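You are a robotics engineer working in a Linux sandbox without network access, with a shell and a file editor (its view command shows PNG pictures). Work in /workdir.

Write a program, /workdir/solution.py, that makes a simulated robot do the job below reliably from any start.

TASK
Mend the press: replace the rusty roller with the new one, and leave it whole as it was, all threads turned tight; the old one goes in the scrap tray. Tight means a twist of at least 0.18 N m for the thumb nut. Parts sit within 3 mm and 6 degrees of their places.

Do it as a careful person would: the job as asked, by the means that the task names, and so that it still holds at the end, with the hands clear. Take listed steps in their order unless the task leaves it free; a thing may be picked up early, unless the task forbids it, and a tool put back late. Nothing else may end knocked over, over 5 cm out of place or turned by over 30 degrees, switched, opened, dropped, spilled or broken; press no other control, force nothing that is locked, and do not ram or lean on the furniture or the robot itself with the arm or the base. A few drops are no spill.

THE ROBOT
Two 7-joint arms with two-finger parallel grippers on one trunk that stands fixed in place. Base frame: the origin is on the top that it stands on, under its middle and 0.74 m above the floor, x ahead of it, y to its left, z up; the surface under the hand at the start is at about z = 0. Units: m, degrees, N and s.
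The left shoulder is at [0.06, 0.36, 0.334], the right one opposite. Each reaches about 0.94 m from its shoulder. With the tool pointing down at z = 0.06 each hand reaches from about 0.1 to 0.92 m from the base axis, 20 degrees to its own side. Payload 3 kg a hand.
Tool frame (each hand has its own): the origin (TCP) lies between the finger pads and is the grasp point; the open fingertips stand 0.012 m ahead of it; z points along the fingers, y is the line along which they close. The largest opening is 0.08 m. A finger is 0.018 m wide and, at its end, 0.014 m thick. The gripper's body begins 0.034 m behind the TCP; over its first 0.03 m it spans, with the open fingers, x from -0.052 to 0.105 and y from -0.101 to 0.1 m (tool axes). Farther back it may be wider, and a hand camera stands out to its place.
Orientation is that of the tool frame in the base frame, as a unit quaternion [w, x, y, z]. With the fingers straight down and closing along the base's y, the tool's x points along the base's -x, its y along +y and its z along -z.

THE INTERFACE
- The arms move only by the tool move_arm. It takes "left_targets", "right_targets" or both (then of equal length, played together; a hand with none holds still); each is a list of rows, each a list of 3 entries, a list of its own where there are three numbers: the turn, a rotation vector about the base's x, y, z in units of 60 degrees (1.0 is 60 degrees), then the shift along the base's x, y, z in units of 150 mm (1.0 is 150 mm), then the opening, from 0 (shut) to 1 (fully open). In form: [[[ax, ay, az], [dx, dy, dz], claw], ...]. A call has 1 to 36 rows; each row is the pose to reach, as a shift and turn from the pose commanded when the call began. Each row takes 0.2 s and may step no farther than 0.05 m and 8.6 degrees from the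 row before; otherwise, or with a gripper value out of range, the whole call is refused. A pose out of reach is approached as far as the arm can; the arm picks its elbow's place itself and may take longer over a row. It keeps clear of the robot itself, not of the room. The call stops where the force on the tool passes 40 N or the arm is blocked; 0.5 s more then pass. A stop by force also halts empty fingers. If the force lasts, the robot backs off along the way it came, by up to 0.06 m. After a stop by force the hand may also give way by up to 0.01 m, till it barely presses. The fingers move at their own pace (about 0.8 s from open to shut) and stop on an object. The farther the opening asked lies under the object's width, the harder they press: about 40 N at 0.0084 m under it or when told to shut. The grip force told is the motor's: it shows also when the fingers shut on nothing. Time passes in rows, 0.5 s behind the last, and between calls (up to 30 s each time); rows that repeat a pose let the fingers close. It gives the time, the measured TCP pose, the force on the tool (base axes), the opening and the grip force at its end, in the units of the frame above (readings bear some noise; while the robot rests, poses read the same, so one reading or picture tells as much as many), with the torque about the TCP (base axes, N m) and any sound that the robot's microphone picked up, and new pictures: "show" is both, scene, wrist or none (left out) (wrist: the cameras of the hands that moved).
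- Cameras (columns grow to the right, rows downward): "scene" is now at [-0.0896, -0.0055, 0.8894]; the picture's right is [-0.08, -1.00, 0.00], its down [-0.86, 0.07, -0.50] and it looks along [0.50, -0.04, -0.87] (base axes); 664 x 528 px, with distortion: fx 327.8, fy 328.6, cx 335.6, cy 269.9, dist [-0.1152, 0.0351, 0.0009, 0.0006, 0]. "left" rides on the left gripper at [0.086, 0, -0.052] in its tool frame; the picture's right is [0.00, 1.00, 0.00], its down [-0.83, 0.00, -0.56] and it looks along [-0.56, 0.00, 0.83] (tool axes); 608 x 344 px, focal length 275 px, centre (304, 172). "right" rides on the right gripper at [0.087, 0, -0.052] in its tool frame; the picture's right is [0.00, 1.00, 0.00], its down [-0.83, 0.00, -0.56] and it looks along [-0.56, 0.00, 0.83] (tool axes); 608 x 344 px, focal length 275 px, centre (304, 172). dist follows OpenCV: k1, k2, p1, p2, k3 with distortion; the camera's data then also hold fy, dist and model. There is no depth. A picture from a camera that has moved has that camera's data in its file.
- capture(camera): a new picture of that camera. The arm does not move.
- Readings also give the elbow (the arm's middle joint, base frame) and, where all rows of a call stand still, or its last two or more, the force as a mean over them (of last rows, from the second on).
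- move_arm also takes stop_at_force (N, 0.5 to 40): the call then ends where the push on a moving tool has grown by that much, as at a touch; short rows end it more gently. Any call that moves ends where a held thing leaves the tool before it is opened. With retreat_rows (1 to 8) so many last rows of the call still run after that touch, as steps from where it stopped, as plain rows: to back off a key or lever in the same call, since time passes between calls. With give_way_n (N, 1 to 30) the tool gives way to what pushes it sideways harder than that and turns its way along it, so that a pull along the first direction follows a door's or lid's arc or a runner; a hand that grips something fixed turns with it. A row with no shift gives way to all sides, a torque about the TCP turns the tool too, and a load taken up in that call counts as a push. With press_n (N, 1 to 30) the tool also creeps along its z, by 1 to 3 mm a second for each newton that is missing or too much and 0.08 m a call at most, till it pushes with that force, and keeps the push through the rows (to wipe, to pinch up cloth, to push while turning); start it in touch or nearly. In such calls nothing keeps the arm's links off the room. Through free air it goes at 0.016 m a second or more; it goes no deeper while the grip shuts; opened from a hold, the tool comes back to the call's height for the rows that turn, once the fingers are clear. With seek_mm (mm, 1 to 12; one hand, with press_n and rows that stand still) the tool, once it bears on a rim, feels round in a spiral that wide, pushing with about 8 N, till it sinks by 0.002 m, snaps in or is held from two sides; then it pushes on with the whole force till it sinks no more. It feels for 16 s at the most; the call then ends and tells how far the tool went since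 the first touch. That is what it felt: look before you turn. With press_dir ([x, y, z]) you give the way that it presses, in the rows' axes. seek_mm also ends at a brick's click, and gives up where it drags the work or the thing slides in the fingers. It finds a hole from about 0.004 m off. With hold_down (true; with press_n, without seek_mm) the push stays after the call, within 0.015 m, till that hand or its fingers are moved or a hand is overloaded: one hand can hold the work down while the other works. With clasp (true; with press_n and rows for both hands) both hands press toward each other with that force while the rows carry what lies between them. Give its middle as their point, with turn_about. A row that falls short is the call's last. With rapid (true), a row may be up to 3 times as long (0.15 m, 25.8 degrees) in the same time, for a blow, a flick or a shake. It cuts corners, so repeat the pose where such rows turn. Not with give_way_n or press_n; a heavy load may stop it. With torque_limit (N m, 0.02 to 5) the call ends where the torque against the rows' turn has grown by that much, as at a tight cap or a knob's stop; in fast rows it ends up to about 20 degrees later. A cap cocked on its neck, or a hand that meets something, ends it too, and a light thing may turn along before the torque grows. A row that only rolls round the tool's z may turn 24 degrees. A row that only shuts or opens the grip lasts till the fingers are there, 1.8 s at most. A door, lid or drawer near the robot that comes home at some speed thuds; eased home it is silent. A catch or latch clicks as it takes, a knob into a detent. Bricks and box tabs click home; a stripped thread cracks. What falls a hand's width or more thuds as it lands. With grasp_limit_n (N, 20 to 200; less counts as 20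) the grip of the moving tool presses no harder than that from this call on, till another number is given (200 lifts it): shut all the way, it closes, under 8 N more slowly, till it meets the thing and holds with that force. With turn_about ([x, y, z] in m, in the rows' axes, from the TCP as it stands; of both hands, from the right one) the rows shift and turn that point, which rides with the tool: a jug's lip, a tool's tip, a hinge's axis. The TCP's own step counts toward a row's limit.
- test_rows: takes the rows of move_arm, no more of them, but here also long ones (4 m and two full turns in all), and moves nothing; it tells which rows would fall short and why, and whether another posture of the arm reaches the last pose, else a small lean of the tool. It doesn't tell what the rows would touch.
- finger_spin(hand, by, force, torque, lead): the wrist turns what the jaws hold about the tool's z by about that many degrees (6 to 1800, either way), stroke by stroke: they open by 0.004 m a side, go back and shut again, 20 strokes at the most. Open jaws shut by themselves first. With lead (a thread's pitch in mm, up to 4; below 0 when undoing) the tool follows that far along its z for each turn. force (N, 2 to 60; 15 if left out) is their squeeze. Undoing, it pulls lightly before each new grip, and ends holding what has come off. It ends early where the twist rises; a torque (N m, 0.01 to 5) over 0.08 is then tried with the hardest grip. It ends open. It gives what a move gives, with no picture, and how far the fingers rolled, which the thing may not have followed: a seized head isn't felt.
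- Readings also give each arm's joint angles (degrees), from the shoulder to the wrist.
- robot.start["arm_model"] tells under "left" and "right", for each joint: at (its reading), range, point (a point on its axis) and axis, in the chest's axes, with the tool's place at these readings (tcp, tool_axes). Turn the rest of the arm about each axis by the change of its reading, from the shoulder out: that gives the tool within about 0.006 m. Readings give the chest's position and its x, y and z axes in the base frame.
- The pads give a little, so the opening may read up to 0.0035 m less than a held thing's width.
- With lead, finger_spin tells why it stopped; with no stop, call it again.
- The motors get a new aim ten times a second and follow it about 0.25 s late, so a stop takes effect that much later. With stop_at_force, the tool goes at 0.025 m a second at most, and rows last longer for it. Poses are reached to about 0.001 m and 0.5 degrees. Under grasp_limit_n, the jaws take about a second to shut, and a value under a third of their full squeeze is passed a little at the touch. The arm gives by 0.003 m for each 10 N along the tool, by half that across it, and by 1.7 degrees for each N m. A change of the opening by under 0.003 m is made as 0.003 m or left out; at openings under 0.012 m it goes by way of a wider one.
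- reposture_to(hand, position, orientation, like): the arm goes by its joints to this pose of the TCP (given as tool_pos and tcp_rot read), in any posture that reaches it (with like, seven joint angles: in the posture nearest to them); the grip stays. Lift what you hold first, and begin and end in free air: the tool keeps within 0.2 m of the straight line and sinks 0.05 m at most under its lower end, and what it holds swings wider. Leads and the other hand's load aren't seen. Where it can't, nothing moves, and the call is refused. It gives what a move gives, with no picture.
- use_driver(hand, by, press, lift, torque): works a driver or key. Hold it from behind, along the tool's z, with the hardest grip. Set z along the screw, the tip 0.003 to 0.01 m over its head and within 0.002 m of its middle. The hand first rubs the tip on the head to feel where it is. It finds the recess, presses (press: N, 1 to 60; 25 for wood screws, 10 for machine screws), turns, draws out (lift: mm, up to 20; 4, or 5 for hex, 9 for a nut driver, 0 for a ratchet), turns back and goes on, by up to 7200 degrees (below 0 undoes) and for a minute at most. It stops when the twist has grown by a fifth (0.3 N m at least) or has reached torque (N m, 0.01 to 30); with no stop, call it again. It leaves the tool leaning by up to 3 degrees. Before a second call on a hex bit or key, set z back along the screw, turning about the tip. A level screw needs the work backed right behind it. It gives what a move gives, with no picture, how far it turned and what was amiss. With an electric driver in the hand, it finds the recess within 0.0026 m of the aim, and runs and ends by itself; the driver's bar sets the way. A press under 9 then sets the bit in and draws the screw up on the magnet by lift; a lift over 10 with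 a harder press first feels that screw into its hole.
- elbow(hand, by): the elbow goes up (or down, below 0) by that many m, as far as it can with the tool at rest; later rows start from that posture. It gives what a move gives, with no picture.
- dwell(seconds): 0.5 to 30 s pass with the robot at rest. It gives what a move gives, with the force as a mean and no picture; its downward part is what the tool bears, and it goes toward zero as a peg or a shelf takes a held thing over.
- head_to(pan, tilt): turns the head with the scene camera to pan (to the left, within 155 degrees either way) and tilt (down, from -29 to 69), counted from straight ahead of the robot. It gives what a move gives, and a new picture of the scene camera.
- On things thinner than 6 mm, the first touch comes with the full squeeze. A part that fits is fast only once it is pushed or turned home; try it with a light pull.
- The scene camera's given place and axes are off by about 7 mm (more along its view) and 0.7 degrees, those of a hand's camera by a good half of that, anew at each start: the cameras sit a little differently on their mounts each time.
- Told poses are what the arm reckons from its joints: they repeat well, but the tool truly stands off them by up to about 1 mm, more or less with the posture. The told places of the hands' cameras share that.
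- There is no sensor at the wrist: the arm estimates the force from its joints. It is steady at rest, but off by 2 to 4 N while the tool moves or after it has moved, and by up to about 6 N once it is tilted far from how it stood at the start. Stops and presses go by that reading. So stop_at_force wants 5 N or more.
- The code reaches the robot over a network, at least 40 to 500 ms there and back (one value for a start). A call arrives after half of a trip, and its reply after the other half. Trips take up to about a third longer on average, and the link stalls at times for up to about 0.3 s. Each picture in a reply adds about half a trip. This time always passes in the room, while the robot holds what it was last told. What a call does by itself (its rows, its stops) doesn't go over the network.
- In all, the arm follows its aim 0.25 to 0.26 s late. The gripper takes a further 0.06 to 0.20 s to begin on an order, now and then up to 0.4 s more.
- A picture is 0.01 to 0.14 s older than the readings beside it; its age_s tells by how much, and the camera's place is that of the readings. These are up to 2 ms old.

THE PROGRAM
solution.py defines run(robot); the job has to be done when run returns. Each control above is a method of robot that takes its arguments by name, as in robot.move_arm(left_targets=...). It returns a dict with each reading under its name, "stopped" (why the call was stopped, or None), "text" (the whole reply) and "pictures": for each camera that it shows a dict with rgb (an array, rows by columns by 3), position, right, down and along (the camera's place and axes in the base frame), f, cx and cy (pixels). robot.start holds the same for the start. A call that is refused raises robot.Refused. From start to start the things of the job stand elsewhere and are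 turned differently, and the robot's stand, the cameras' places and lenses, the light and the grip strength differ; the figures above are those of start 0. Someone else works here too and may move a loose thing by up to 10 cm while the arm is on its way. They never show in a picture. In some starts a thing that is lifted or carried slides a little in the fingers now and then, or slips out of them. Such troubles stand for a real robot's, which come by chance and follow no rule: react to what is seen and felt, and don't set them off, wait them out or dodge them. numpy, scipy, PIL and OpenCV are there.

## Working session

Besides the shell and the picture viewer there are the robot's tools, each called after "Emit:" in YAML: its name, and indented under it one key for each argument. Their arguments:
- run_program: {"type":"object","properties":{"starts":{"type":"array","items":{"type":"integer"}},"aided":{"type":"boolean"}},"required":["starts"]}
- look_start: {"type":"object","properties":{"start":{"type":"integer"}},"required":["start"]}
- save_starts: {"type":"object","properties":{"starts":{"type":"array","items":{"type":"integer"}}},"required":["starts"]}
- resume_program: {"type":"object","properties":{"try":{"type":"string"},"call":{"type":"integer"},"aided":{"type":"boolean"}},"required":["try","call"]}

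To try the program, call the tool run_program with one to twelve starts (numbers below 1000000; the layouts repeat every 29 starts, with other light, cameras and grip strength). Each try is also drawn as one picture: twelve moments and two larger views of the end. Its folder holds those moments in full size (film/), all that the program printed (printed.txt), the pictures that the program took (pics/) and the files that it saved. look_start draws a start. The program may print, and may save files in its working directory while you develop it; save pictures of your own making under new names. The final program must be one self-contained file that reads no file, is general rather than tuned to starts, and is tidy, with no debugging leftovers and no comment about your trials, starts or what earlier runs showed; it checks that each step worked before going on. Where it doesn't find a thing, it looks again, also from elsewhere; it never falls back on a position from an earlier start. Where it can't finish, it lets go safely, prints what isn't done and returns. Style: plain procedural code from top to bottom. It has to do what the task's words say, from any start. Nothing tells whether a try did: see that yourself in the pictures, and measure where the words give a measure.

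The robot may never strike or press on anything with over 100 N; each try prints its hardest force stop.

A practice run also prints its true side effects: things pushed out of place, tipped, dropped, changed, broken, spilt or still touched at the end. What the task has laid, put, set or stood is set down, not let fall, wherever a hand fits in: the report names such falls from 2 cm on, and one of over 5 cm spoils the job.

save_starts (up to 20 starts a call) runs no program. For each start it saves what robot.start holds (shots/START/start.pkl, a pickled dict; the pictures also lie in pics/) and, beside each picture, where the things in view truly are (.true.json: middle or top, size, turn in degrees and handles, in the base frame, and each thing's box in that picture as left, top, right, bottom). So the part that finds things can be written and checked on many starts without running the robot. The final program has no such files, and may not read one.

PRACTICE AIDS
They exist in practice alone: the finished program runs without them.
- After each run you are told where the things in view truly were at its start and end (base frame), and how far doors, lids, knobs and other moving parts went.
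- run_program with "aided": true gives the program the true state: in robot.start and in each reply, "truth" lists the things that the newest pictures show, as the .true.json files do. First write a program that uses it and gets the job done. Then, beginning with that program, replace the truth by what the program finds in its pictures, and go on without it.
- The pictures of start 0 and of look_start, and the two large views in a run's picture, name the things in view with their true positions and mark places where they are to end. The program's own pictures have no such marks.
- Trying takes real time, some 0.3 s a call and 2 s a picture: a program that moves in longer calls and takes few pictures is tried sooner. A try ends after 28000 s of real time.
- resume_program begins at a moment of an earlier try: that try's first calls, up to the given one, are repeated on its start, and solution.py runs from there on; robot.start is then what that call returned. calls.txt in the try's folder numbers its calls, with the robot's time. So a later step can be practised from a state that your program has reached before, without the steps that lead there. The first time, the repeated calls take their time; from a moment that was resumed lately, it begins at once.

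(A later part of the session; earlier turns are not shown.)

```bash
cd /workdir && ls runs | tail -5 && wc -l src/*.py && cut -c1-230 runs/017_start0/log.txt | head -400
```

```text
016_start0
016_start1
016_start4
017_start0
017_start1
  287 src/a_head.py
  310 src/b_vision.py
  174 src/c_motion.py
  157 src/d_look.py
  322 src/e_task.py
 1250 total
    8.7 #4    survey
    9.8 #5      calibrate 
   33.8 #21     -> True right [355.7 -1.0 9.9|0.1 0.0 0.0] err(0.7 -1.0 0.9) yaw-90 tilt0 mount [-3.8 5.2 -5.8|0.0 -0.0 -0.1] ['0.77', '0.83', '0.97', '0.82']
   47.9 #28     search scrap tray 2 0.91 [441.1 229.0 9.9|0.1 0.0 0.0] err(1.1 -1.0 0.9) yaw-90 tilt0
   47.9 #28     search new roller 2 0.71 [309.2 -241.4 25.8|179.9 0.0 0.0] err(4.2 -1.4 0.8) yaw-90 tilt11
   47.9 #28   tray [441.1 229.0 9.9|0.1 0.0 0.0] err(1.1 -1.0 0.9) yaw-90 tilt0 new [309.2 -241.4 25.8|-0.1 0.0 0.0] err(4.2 -1.4 0.8) yaw-90 tilt11
   47.9 #28   ===== 0 take_off cover real 48
   55.3 #32   there press True [355.8 -0.6 9.9|0.1 0.0 0.0] err(0.8 -0.6 0.9) yaw-90 tilt0 0.89 0.34 0.06 0.38
   61.1 #35   jaws 0.0137 [355.5 -0.2 178.1|-90.1 0.0 -179.8] [0.8, -0.5, -0.4] [-2.7, 1.2, 53.2, 143.6, -1.8, 35.6, -38.0]
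   63.1 #37   hold [0.7 -0.3 45.3|-90.3 -0.4 179.8] err(0.7 -0.4 1.1) yaw-90 tilt0 0.86
   63.1 #38   parking [280.0 180.0 9.9|0.1 0.0 0.0]
   69.2 #42   hold [0.6 -0.3 45.8|-90.2 -0.7 179.9] err(1.4 -1.0 1.8) yaw-90 tilt0 0.83
   74.7 #45   jaws 0.0227 [279.4 180.3 55.8|-90.1 0.1 -179.3] [-0.5, 0.5, -0.9] [29.7, 40.1, 37.4, 116.8, -42.2, 36.7, 6.0]
   77.7 #48   there cover True [280.2 180.2 9.9|-0.0 0.0 0.0] err(1.2 -0.8 0.9) yaw-90 tilt0 0.89 0.89 0.74 0.21
   77.7 #48   ===== 1 take_off right thumb nut real 79
   83.5 #53   there press True [355.5 -0.7 9.9|0.0 0.0 0.0] err(0.5 -0.7 0.9) yaw-90 tilt0 0.75 0.75 0.12 0.04
   89.2 #57   spin -720 None [0.3351, -0.06, 0.1582] [21.3, -5.4, 27.0, 154.5, 5.0, 30.8, -55.8] ['fingers rolled: -720.0']
  154.0 #59   spin -720 None [0.3353, -0.0604, 0.1596] [26.6, -5.5, 21.5, 154.6, 3.8, 30.8, -59.7] ['fingers rolled: -720.0']
  220.1 #61   spin -720 it has come off its thread and is still held [0.3351, -0.0603, 0.166] [28.5, -6.3, 19.6, 154.1, 3.4, 32.9, -60.1] ['fingers rolled: -720.0']
  282.7 #62   jaws 0.0255 [335.1 -60.3 165.9|-74.8 -0.7 179.4] [0.4, -1.3, -0.9] [28.5, -6.3, 19.6, 154.1, 3.4, 32.8, -60.1]
  284.4 #64   hold [-0.4 -0.1 15.5|-89.9 0.0 179.5] err(-0.1 0.2 0.4) yaw-90 tilt0 0.88
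  284.4 #65   parking [368.0 -156.0 9.9|0.0 0.0 0.0]
  289.7 #69   hold [-0.3 -0.2 14.7|-90.0 -0.0 179.5] err(0.1 -0.4 0.3) yaw-105 tilt1 0.86
  295.2 #72   jaws 0.0347 [367.9 -156.1 24.5|-89.8 0.6 -180.0] [0.8, -1.1, -0.2] [26.5, 18.0, 3.8, 158.6, -11.6, 3.2, -48.5]
  298.3 #75   there right thumb nut True [368.9 -156.6 9.9|2.0 0.0 0.0] err(0.9 -0.6 0.9) yaw-105 tilt0 0.96 0.94 0.98 0.96
  298.3 #75   ===== 2 take_off left thumb nut real 422
  304.0 #80   there press True [355.7 -0.7 9.9|-0.1 0.0 0.0] err(0.7 -0.7 0.9) yaw-90 tilt0 0.79 0.23 0.46 0.01
  309.6 #84   spin -720 None [0.3749, 0.0603, 0.1578] [20.4, 13.8, 32.2, 132.1, -11.7, 36.6, -58.3] ['fingers rolled: -720.0']
  374.1 #86   spin -720 None [0.3752, 0.0595, 0.1606] [16.6, 14.1, 35.9, 131.9, -11.7, 37.4, -60.5] ['fingers rolled: -720.0']
  439.1 #88   spin -720 None [0.375, 0.0601, 0.163] [14.7, 14.4, 37.8, 131.3, -11.4, 38.9, -61.1] ['fingers rolled: -720.0']
  503.4 #90   spin -720 it has come off its thread and is still held [0.3756, 0.0599, 0.1693] [-16.4, 30.4, 69.7, 129.2, -37.7, 47.1, -202.1] ['fingers rolled: -160.0']
  513.5 #91   jaws 0.026 [375.6 59.9 169.2|100.7 -0.6 -178.2] [2.0, -0.9, -0.1] [-16.4, 30.4, 69.7, 129.2, -37.7, 47.1, -202.1]
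  515.1 #93   hold [-1.7 0.3 17.5|-74.7 0.8 177.9] err(1.4 -2.0 0.3) yaw67 tilt4 0.92
  515.1 #94   parking [440.0 -132.0 9.9|-0.1 0.0 0.0]
  527.1 #99   hold [-0.9 -0.2 18.1|-74.8 0.0 -178.5] err(0.1 0.7 -1.0) yaw-109 tilt2 0.78
  532.7 #102  jaws 0.035 [439.6 -132.8 26.3|-75.0 -1.2 179.8] [0.1, 0.1, -0.4] [-101.4, -31.4, 141.9, 141.4, 53.3, 22.5, -111.7]
  535.8 #105  there left thumb nut True [440.6 -134.8 9.9|-0.7 0.0 0.0] err(0.6 -1.8 0.9) yaw-109 tilt0 0.95 0.93 0.91 0.91
  535.8 #105  ===== 3 take_off top plate real 808
  541.1 #110  there press True [355.3 -1.3 9.9|0.2 0.0 0.0] err(0.3 -1.3 0.9) yaw-90 tilt0 0.75 0.76 0.76 0.15
  546.6 #113  jaws 0.0137 [355.3 -1.1 153.6|-89.5 0.2 179.8] [-0.3, -0.4, -0.2] [-48.8, -22.7, 102.4, 142.1, 37.4, 39.0, -66.5]
  548.6 #115  hold [0.1 -0.7 21.0|-90.0 0.0 179.7] err(0.5 -1.2 0.8) yaw-90 tilt0 0.95
  548.6 #116  parking [448.0 -244.0 9.9|0.2 0.0 0.0]
  555.5 #120  hold [0.2 -0.4 21.4|-90.0 -0.0 179.8] err(0.3 -0.6 1.2) yaw-90 tilt0 0.94
  561.1 #123  jaws 0.0227 [447.9 -244.2 31.8|-89.9 0.2 -180.0] [0.3, -0.2, 0.1] [-26.2, 24.4, 32.3, 149.0, -51.8, 16.0, -35.7]
  564.2 #126  there top plate True [448.3 -243.9 9.9|0.0 0.0 0.0] err(1.3 -0.9 0.9) yaw-90 tilt0 0.92 0.94 0.49 0.92
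  564.2 #126  ===== 4 take_off right bearing block real 846
  572.1 #131  there press True [355.1 -1.0 9.9|0.3 0.0 0.0] err(0.1 -1.0 0.9) yaw-90 tilt0 0.74 0.74 0.22 0.04
  578.2 #134  jaws 0.0199 [355.2 -60.6 132.5|0.3 -0.1 180.0] [0.2, 1.4, 0.6] [-22.1, 3.2, 66.3, 152.6, -6.8, 26.2, -130.1]
  580.2 #136  hold [-0.1 0.8 22.6|0.3 1.2 -179.7] err(0.9 -0.6 1.1) yaw-90 tilt0 0.67
  580.2 #137  parking [360.0 188.0 9.9|0.3 0.0 0.0]
  587.0 #141  hold [0.6 0.5 21.9|0.2 0.5 -179.3] err(1.8 -0.4 2.2) yaw-90 tilt1 0.81
  592.6 #144  jaws 0.0291 [359.6 189.2 32.9|0.3 0.5 179.3] [0.1, 0.6, -0.1] [24.7, 49.9, 38.5, 105.0, -44.8, 42.6, -91.8]
  595.7 #147  there right bearing block True [359.6 188.0 9.9|0.3 0.0 0.0] err(0.6 -1.0 0.9) yaw-90 tilt0 0.85 0.86 0.25 0.22
  595.7 #147  ===== 5 take_off left bearing block real 887
  601.2 #152  there press True [355.2 -1.0 9.9|0.4 0.0 0.0] err(0.2 -1.0 0.9) yaw-90 tilt0 0.79 0.80 0.24 0.07
  607.1 #155  jaws 0.0199 [355.1 59.4 132.7|0.3 -0.1 179.9] [0.2, 1.4, -0.5] [0.7, 22.4, 52.4, 133.5, -30.7, 36.5, -103.9]
  609.1 #157  hold [-0.2 1.0 23.0|0.2 1.5 -179.9] err(0.5 -0.8 0.7) yaw-90 tilt0 0.85
  609.1 #158  parking [360.0 244.0 9.9|0.4 0.0 0.0]
  615.4 #162  hold [0.1 0.3 22.4|0.2 -0.9 -179.5] err(1.5 -0.8 1.7) yaw-90 tilt2 0.83
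  620.9 #165  jaws 0.0291 [359.8 244.6 33.1|0.6 -0.6 179.4] [-0.4, -0.8, -0.2] [32.1, 55.3, 37.0, 92.9, -43.6, 47.4, -92.4]
  623.9 #168  there left bearing block True [359.7 243.3 9.9|0.3 0.0 0.0] err(0.7 -0.7 0.9) yaw-89 tilt0 0.85 0.85 0.84 0.85
  623.9 #168  ===== 6 scrap rusty roller real 921
  632.0 #173  there press True [355.4 -0.7 9.9|0.0 0.0 0.0] err(0.4 -0.7 0.9) yaw-90 tilt0 0.67 0.67 0.67 0.05
  638.0 #176  jaws 0.0311 [355.2 -0.7 105.6|-89.8 -0.0 180.0] [0.7, 0.0, -0.6] [10.6, 14.6, 37.1, 143.5, -20.2, 26.2, -25.0]
  640.8 #178  hold [-0.2 -0.4 2.4|-90.1 -0.2 179.7] err(0.5 -0.8 1.4) yaw-90 tilt11 0.78
  647.0 #182  there scrap tray True [441.2 228.8 9.9|0.1 0.0 0.0] err(1.2 -1.2 0.9) yaw-90 tilt0 0.85 0.76 0.86 0.76
  649.0 #184  hold [0.3 -0.2 2.1|-90.1 -0.3 179.7] err(1.1 -1.1 2.0) yaw-90 tilt12 0.75
  654.5 #187  jaws 0.0403 [441.6 228.7 32.7|-90.0 0.2 -179.8] [1.0, -1.2, -0.2] [33.5, 55.6, 28.8, 86.5, -33.4, 46.4, -14.9]
  657.5 #190  there rusty roller True [442.0 228.8 29.9|0.1 0.0 0.0] err(1.0 -1.2 0.9) yaw-90 tilt11 0.82 0.84 0.32 0.52
  657.5 #190  ===== 7 put_on new roller real 964
  667.0 #192  calibrate 
  690.8 #208  -> True left [355.1 -0.4 8.1|0.0 0.0 0.0] err(0.1 -0.4 -0.9) yaw-90 tilt0 mount [2.9 -2.5 -3.0|0.1 -0.4 -0.2] ['0.83', '0.78', '0.74', '0.79']
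  690.8 #209  test: left hand would fall short: row 1, 2, 3, 4 (row 1: the arm would meet the robot's body; short by 0.043 m and 26.0 degrees; another posture of the arm reaches the last pose)
  690.8 #210  test: left hand would fall short: row 4 (row 4: the arm would meet the robot's body; short by 0.077 m and 2.0 degrees; another posture of the arm reaches the last pose)
  690.8 #211  test: left hand would fall short: row 1, 2, 3 (row 1: the arm would meet the robot's body; short by 0.009 m and 45.0 degrees; another posture of the arm reaches the last pose)
  690.8 #212  test: left hand would fall short: row 1, 2, 3 (row 1: the arm would meet the robot's body; short by 0.009 m and 41.0 degrees; another posture of the arm reaches the last pose)
  690.8 #213  test: left hand would fall short: row 1, 2, 3 (row 1: the arm would meet the robot's body; short by 0.009 m and 48.0 degrees; another posture of the arm reaches the last pose)
  690.8 #214  test: left hand would fall short: row 1, 2, 3, 4 (row 1: the arm would meet the robot's body; short by 0.009 m and 37.0 degrees; another posture of the arm reaches the last pose)
  690.8 #215  test: left hand would fall short: row 1, 2, 3 (row 1: the arm would meet the robot's body; short by 0.009 m and 51.0 degrees; another posture of the arm reaches the last pose)
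  690.8 #216  test: left hand would fall short: row 1, 2, 3, 4 (row 1: the arm would meet the robot's body; short by 0.008 m and 32.0 degrees; another posture of the arm reaches the last pose)
  690.8 #217  test: left hand would fall short: row 1, 2, 3 (row 1: the arm would meet the robot's body; short by 0.009 m and 56.0 degrees; another posture of the arm reaches the last pose)
  690.8 #218  test: left hand would fall short: row 1, 2, 3, 4 (row 1: the arm would meet the robot's body; short by 0.008 m and 28.0 degrees; another posture of the arm reaches the last pose)
  690.8 #219  test: left hand would fall short: row 1, 2, 3 (row 1: the arm would meet the robot's body; short by 0.009 m and 59.0 degrees; another posture of the arm reaches the last pose)
  690.8 #220  test: left hand would fall short: row 1, 2, 3 (row 1: the arm would meet the robot's body; short by 0.017 m and 45.0 degrees; another posture of the arm reaches the last pose)
  690.8 #221  test: left hand would fall short: row 1, 2, 3 (row 1: the arm would meet the robot's body; short by 0.017 m and 41.0 degrees; another posture of the arm reaches the last pose)
  690.8 #222  test: left hand would fall short: row 1, 2, 3 (row 1: the arm would meet the robot's body; short by 0.018 m and 48.0 degrees; another posture of the arm reaches the last pose)
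  690.8 #223  test: left hand would fall short: row 1, 2, 3, 4 (row 1: the arm would meet the robot's body; short by 0.016 m and 37.0 degrees; another posture of the arm reaches the last pose)
  690.8 #224  test: left hand would fall short: row 1, 2, 3 (row 1: the arm would meet the robot's body; short by 0.018 m and 52.0 degrees; another posture of the arm reaches the last pose)
  690.8 #225  test: left hand would fall short: row 1, 2, 3, 4 (row 1: the arm would meet the robot's body; short by 0.015 m and 32.0 degrees; another posture of the arm reaches the last pose)
  690.8 #226  test: left hand would fall short: row 1, 2, 3 (row 1: the arm would meet the robot's body; short by 0.018 m and 56.0 degrees; another posture of the arm reaches the last pose)
  690.8 #227  test: left hand would fall short: row 1, 2, 3, 4 (row 1: the arm would meet the robot's body; short by 0.015 m and 28.0 degrees; another posture of the arm reaches the last pose)
  699.6 #231  there press True [355.1 0.2 8.1|0.0 0.0 0.0] err(0.1 0.2 -0.9) yaw-90 tilt0 0.80 0.81 0.17 0.28
  699.6 #232  test: left hand would fall short: row 1, 2, 3, 4 (row 1: the arm would meet the robot's body; short by 0.021 m and 15.0 degrees; another posture of the arm reaches the last pose)
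  699.6 #233  test: left hand would fall short: row 4 (row 4: the arm would meet the robot's body; short by 0.054 m and 7.0 degrees; another posture of the arm reaches the last pose)
  699.6 #234  test: left hand would fall short: row 1, 2, 3 (row 1: the arm would meet the robot's body; short by 0.01 m and 31.0 degrees; another posture of the arm reaches the last pose)
  699.6 #235  test: left hand would fall short: row 1, 2, 3 (row 1: the arm would meet the robot's body; short by 0.011 m and 27.0 degrees; another posture of the arm reaches the last pose)
  699.6 #236  test: left hand would fall short: row 1, 2, 3 (row 1: the arm would meet the robot's body; short by 0.01 m and 36.0 degrees; another posture of the arm reaches the last pose)
  699.6 #237  test: left hand would fall short: row 1, 2, 3 (row 1: the arm would meet the robot's body; short by 0.011 m and 23.0 degrees; another posture of the arm reaches the last pose)
  705.1 #241  there press True [355.0 -0.3 8.1|0.1 0.0 0.0] err(0.0 -0.3 -0.9) yaw-90 tilt0 0.81 0.81 0.15 0.04
  705.1 #242  test: left hand would fall short: row 2, 3 (row 2: the arm would meet the robot's body; short by 0.059 m and 50.0 degrees; another posture of the arm reaches the last pose)
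  705.1 #243  test: left hand would fall short: row 4 (row 4: the arm would meet the robot's body; short by 0.036 m and 8.0 degrees; another posture of the arm reaches the last pose)
  708.9 #246  there press True [355.2 -0.1 8.1|0.2 0.0 0.0] err(0.2 -0.1 -0.9) yaw-90 tilt0 0.76 0.76 0.17 0.15
  716.2 #250  there new roller True [307.4 -238.8 25.8|-0.6 0.0 0.0] err(2.4 1.2 0.8) yaw-90 tilt11 0.62 0.62 0.11 0.50
  721.7 #253  jaws 0.0311 [306.3 -239.1 28.7|89.5 0.1 -179.6] [-2.4, -0.4, 0.9] [27.2, 57.1, 45.1, 99.2, -52.9, 47.7, 7.1]
  724.5 #255  hold [-1.6 0.6 4.0|90.0 0.2 -179.2] err(1.5 -0.6 0.2) yaw-90 tilt12 0.83
  730.6 #259  hold [-1.7 0.9 3.6|90.0 0.3 -179.4] err(0.7 0.2 0.7) yaw-90 tilt12 0.69
  730.6 #259  there press True [355.3 -0.1 8.1|0.0 0.0 0.0] err(0.3 -0.1 -0.9) yaw-90 tilt0 0.79 0.40 0.06 0.25
  738.9 #261  sink 1.0 [355.6 -0.5 102.1|-0.1 -0.3 -0.1] [-0.1, -0.6, -3.4]
  740.4 #262  jaws 0.04 [354.6 1.3 105.7|89.8 0.7 -179.9] [-0.1, -0.6, -0.6] [-18.5, 28.0, 63.2, 141.5, -47.2, 33.9, -6.8]
  743.4 #265  seated new roller [0.3 -0.2 -0.8|-0.3 -0.0 -1.0] err(0.6 -0.3 -1.6) yaw-90 tilt11 0.74
  743.4 #265  there press True [355.3 -0.2 8.1|0.0 0.0 0.0] err(0.3 -0.2 -0.9) yaw-90 tilt0 0.77 0.77 0.03 0.06
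  743.4 #265  ===== 8 put_on left bearing block real 1076
  752.0 #270  there left bearing block True [358.2 244.6 9.9|0.6 0.0 0.0] err(-0.8 0.6 0.9) yaw-89 tilt0 0.91 0.92 0.92 0.92
  757.5 #273  jaws 0.0199 [358.0 244.4 32.5|-179.1 -0.2 179.9] [0.2, -0.7, 0.2] [-27.3, 18.2, 32.1, 160.7, -68.1, 10.4, 72.2]
  757.5 #274  !! move_arm stopped in row 7 (left hand): the held thing left the tool; the commanded pose is now the measured one [] [-39.5, 10.4, 48.2, 165.7, -46.4, 10.8, 55.0]
  759.5 #274  find left bearing block
  767.1 #278    search left bearing block 1 0.62 [347.2 231.3 20.4|-4.2 0.1 -81.1] err(-0.0 -0.9 2.1) yaw-92 tilt0
  767.1 #279    test: left hand would fall short: row 1, 2, 3, 4 (row 1: joint 3, 7 at its end (1 is at the shoulder); short by 0.029 m and 36.0 degrees; another posture of the arm reaches the last pose)
  767.1 #280    test: left hand would fall short: row 1, 2, 3, 4 (row 1: joint 3, 7 at its end (1 is at the shoulder); short by 0.026 m and 32.0 degrees; another posture of the arm reaches the last pose)
  767.1 #281    test: left hand would fall short: row 1, 2, 3, 4 (row 1: joint 3, 7 at its end (1 is at the shoulder); short by 0.029 m and 40.0 degrees; another posture of the arm reaches the last pose)
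  767.1 #282    test: left hand would fall short: row 1, 2, 3, 4 (row 1: joint 3, 7 at its end (1 is at the shoulder); short by 0.026 m and 28.0 degrees; another posture of the arm reaches the last pose)
  767.1 #283    test: left hand would fall short: row 1, 2, 3 (row 1: joint 3, 7 at its end (1 is at the shoulder); short by 0.031 m and 44.0 degrees; another posture of the arm reaches the last pose)
  767.1 #284    test: left hand would fall short: row 1, 2, 3, 4 (row 1: joint 3, 7 at its end (1 is at the shoulder); short by 0.023 m and 25.0 degrees; another posture of the arm reaches the last pose)
  767.1 #285    test: left hand would fall short: row 1, 2, 3 (row 1: joint 3, 7 at its end (1 is at the shoulder); short by 0.032 m and 47.0 degrees; another posture of the arm reaches the last pose)
  767.1 #286    test: left hand would fall short: row 1, 2, 3, 4 (row 1: joint 3, 7 at its end (1 is at the shoulder); short by 0.023 m and 21.0 degrees; another posture of the arm reaches the last pose)
  767.1 #287    test: left hand would fall short: row 1, 2, 3 (row 1: joint 3, 7 at its end (1 is at the shoulder); short by 0.032 m and 51.0 degrees; another posture of the arm reaches the last pose)
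  767.1 #288    test: left hand would fall short: row 1, 2, 3, 4 (row 1: joint 3, 7 at its end (1 is at the shoulder); short by 0.02 m and 36.0 degrees; another posture of the arm reaches the last pose)
  767.1 #289    test: left hand would fall short: row 1, 2, 3, 4 (row 1: joint 3, 7 at its end (1 is at the shoulder); short by 0.019 m and 32.0 degrees; another posture of the arm reaches the last pose)
  767.1 #290    test: left hand would fall short: row 1, 2, 3, 4 (row 1: joint 3, 7 at its end (1 is at the shoulder); short by 0.021 m and 40.0 degrees; another posture of the arm reaches the last pose)
  767.1 #291    test: left hand would fall short: row 1, 2, 3, 4 (row 1: joint 3, 7 at its end (1 is at the shoulder); short by 0.018 m and 28.0 degrees; another posture of the arm reaches the last pose)
  767.1 #292    test: left hand would fall short: row 1, 2, 3 (row 1: joint 3, 7 at its end (1 is at the shoulder); short by 0.022 m and 44.0 degrees; another posture of the arm reaches the last pose)
  767.1 #293    test: left hand would fall short: row 1, 2, 3, 4 (row 1: joint 3, 7 at its end (1 is at the shoulder); short by 0.016 m and 24.0 degrees; another posture of the arm reaches the last pose)
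  767.1 #294    test: left hand would fall short: row 1, 2, 3 (row 1: joint 3, 7 at its end (1 is at the shoulder); short by 0.022 m and 48.0 degrees; another posture of the arm reaches the last pose)
  767.1 #295    test: left hand would fall short: row 1, 2, 3 (row 1: joint 3, 7 at its end (1 is at the shoulder); short by 0.023 m and 51.0 degrees; another posture of the arm reaches the last pose)
  767.1 #296    test: left hand would fall short: row 1, 2, 3, 4 (row 1: joint 3, 7 at its end (1 is at the shoulder); short by 0.016 m and 36.0 degrees; another posture of the arm reaches the last pose)
  767.1 #297    test: left hand would fall short: row 1, 2, 3, 4 (row 1: joint 3, 7 at its end (1 is at the shoulder); short by 0.016 m and 33.0 degrees; another posture of the arm reaches the last pose)
  767.1 #298    test: left hand would fall short: row 1, 2, 3, 4 (row 1: joint 3, 7 at its end (1 is at the shoulder); short by 0.017 m and 40.0 degrees; another posture of the arm reaches the last pose)
  767.1 #299    test: left hand would fall short: row 1, 2, 3, 4 (row 1: joint 3, 7 at its end (1 is at the shoulder); short by 0.014 m and 28.0 degrees; another posture of the arm reaches the last pose)
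  767.1 #300    test: left hand would fall short: row 1, 2, 3 (row 1: joint 3, 7 at its end (1 is at the shoulder); short by 0.017 m and 44.0 degrees; another posture of the arm reaches the last pose)
  767.1 #301    test: left hand would fall short: row 1, 2, 3, 4 (row 1: joint 3, 7 at its end (1 is at the shoulder); short by 0.012 m and 24.0 degrees; another posture of the arm reaches the last pose)
  767.1 #302    test: left hand would fall short: row 1, 2, 3 (row 1: joint 3, 7 at its end (1 is at the shoulder); short by 0.018 m and 48.0 degrees; another posture of the arm reaches the last pose)
  767.1 #303    test: left hand would fall short: row 1, 2, 3 (row 1: joint 3, 7 at its end (1 is at the shoulder); short by 0.018 m and 52.0 degrees; another posture of the arm reaches the last pose)
  767.1 #305    !! move_arm None ['left hand out of reach, approached as far as the arm can: row 6 (row 6: joint 3, 7 at its end (1 is at the shoulder); short by 0.003 m and 4.0 degrees)'] [-145.5, 44.5, 163.6, 164.3, -4.3, 55.5, 
  772.9 #305    XX Setback the arm fell short
  772.9 #306  !! move_arm None ['left hand out of reach, approached as far as the arm can: row 2 (row 2: joint 3, 7 at its end (1 is at the shoulder); short by 0.002 m and 5.0 degrees)'] [-145.7, 44.6, 163.1, 164.6, -4.2, 55.0, 11
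  774.0 #307  !! move_arm None ['left hand out of reach, approached as far as the arm can: row 2 (row 2: joint 3, 7 at its end (1 is at the shoulder); short by 0.002 m and 5.0 degrees)'] [-146.8, 44.6, 163.6, 164.7, -3.3, 54.7, 11
  775.0 #308  !! move_arm None ['left hand out of reach, approached as far as the arm can: row 2 (row 2: joint 3, 7 at its end (1 is at the shoulder); short by 0.002 m and 5.0 degrees)'] [-146.9, 44.3, 163.0, 164.7, -2.9, 54.4, 11
  776.0 #309  !! move_arm None ['left hand out of reach, approached as far as the arm can: row 2 (row 2: joint 3, 7 at its end (1 is at the shoulder); short by 0.002 m and 5.0 degrees)'] [-147.1, 44.5, 162.7, 164.8, -2.8, 54.1, 11
  777.0 #310  !! move_arm None ['left hand out of reach, approached as far as the arm can: row 2 (row 2: joint 3, 7 at its end (1 is at the shoulder); short by 0.01 m and 1.0 degrees)'] [-147.6, 46.3, 163.6, 161.3, -2.2, 60.0, 118
  778.1 #310  END real 1126 looks 48
```

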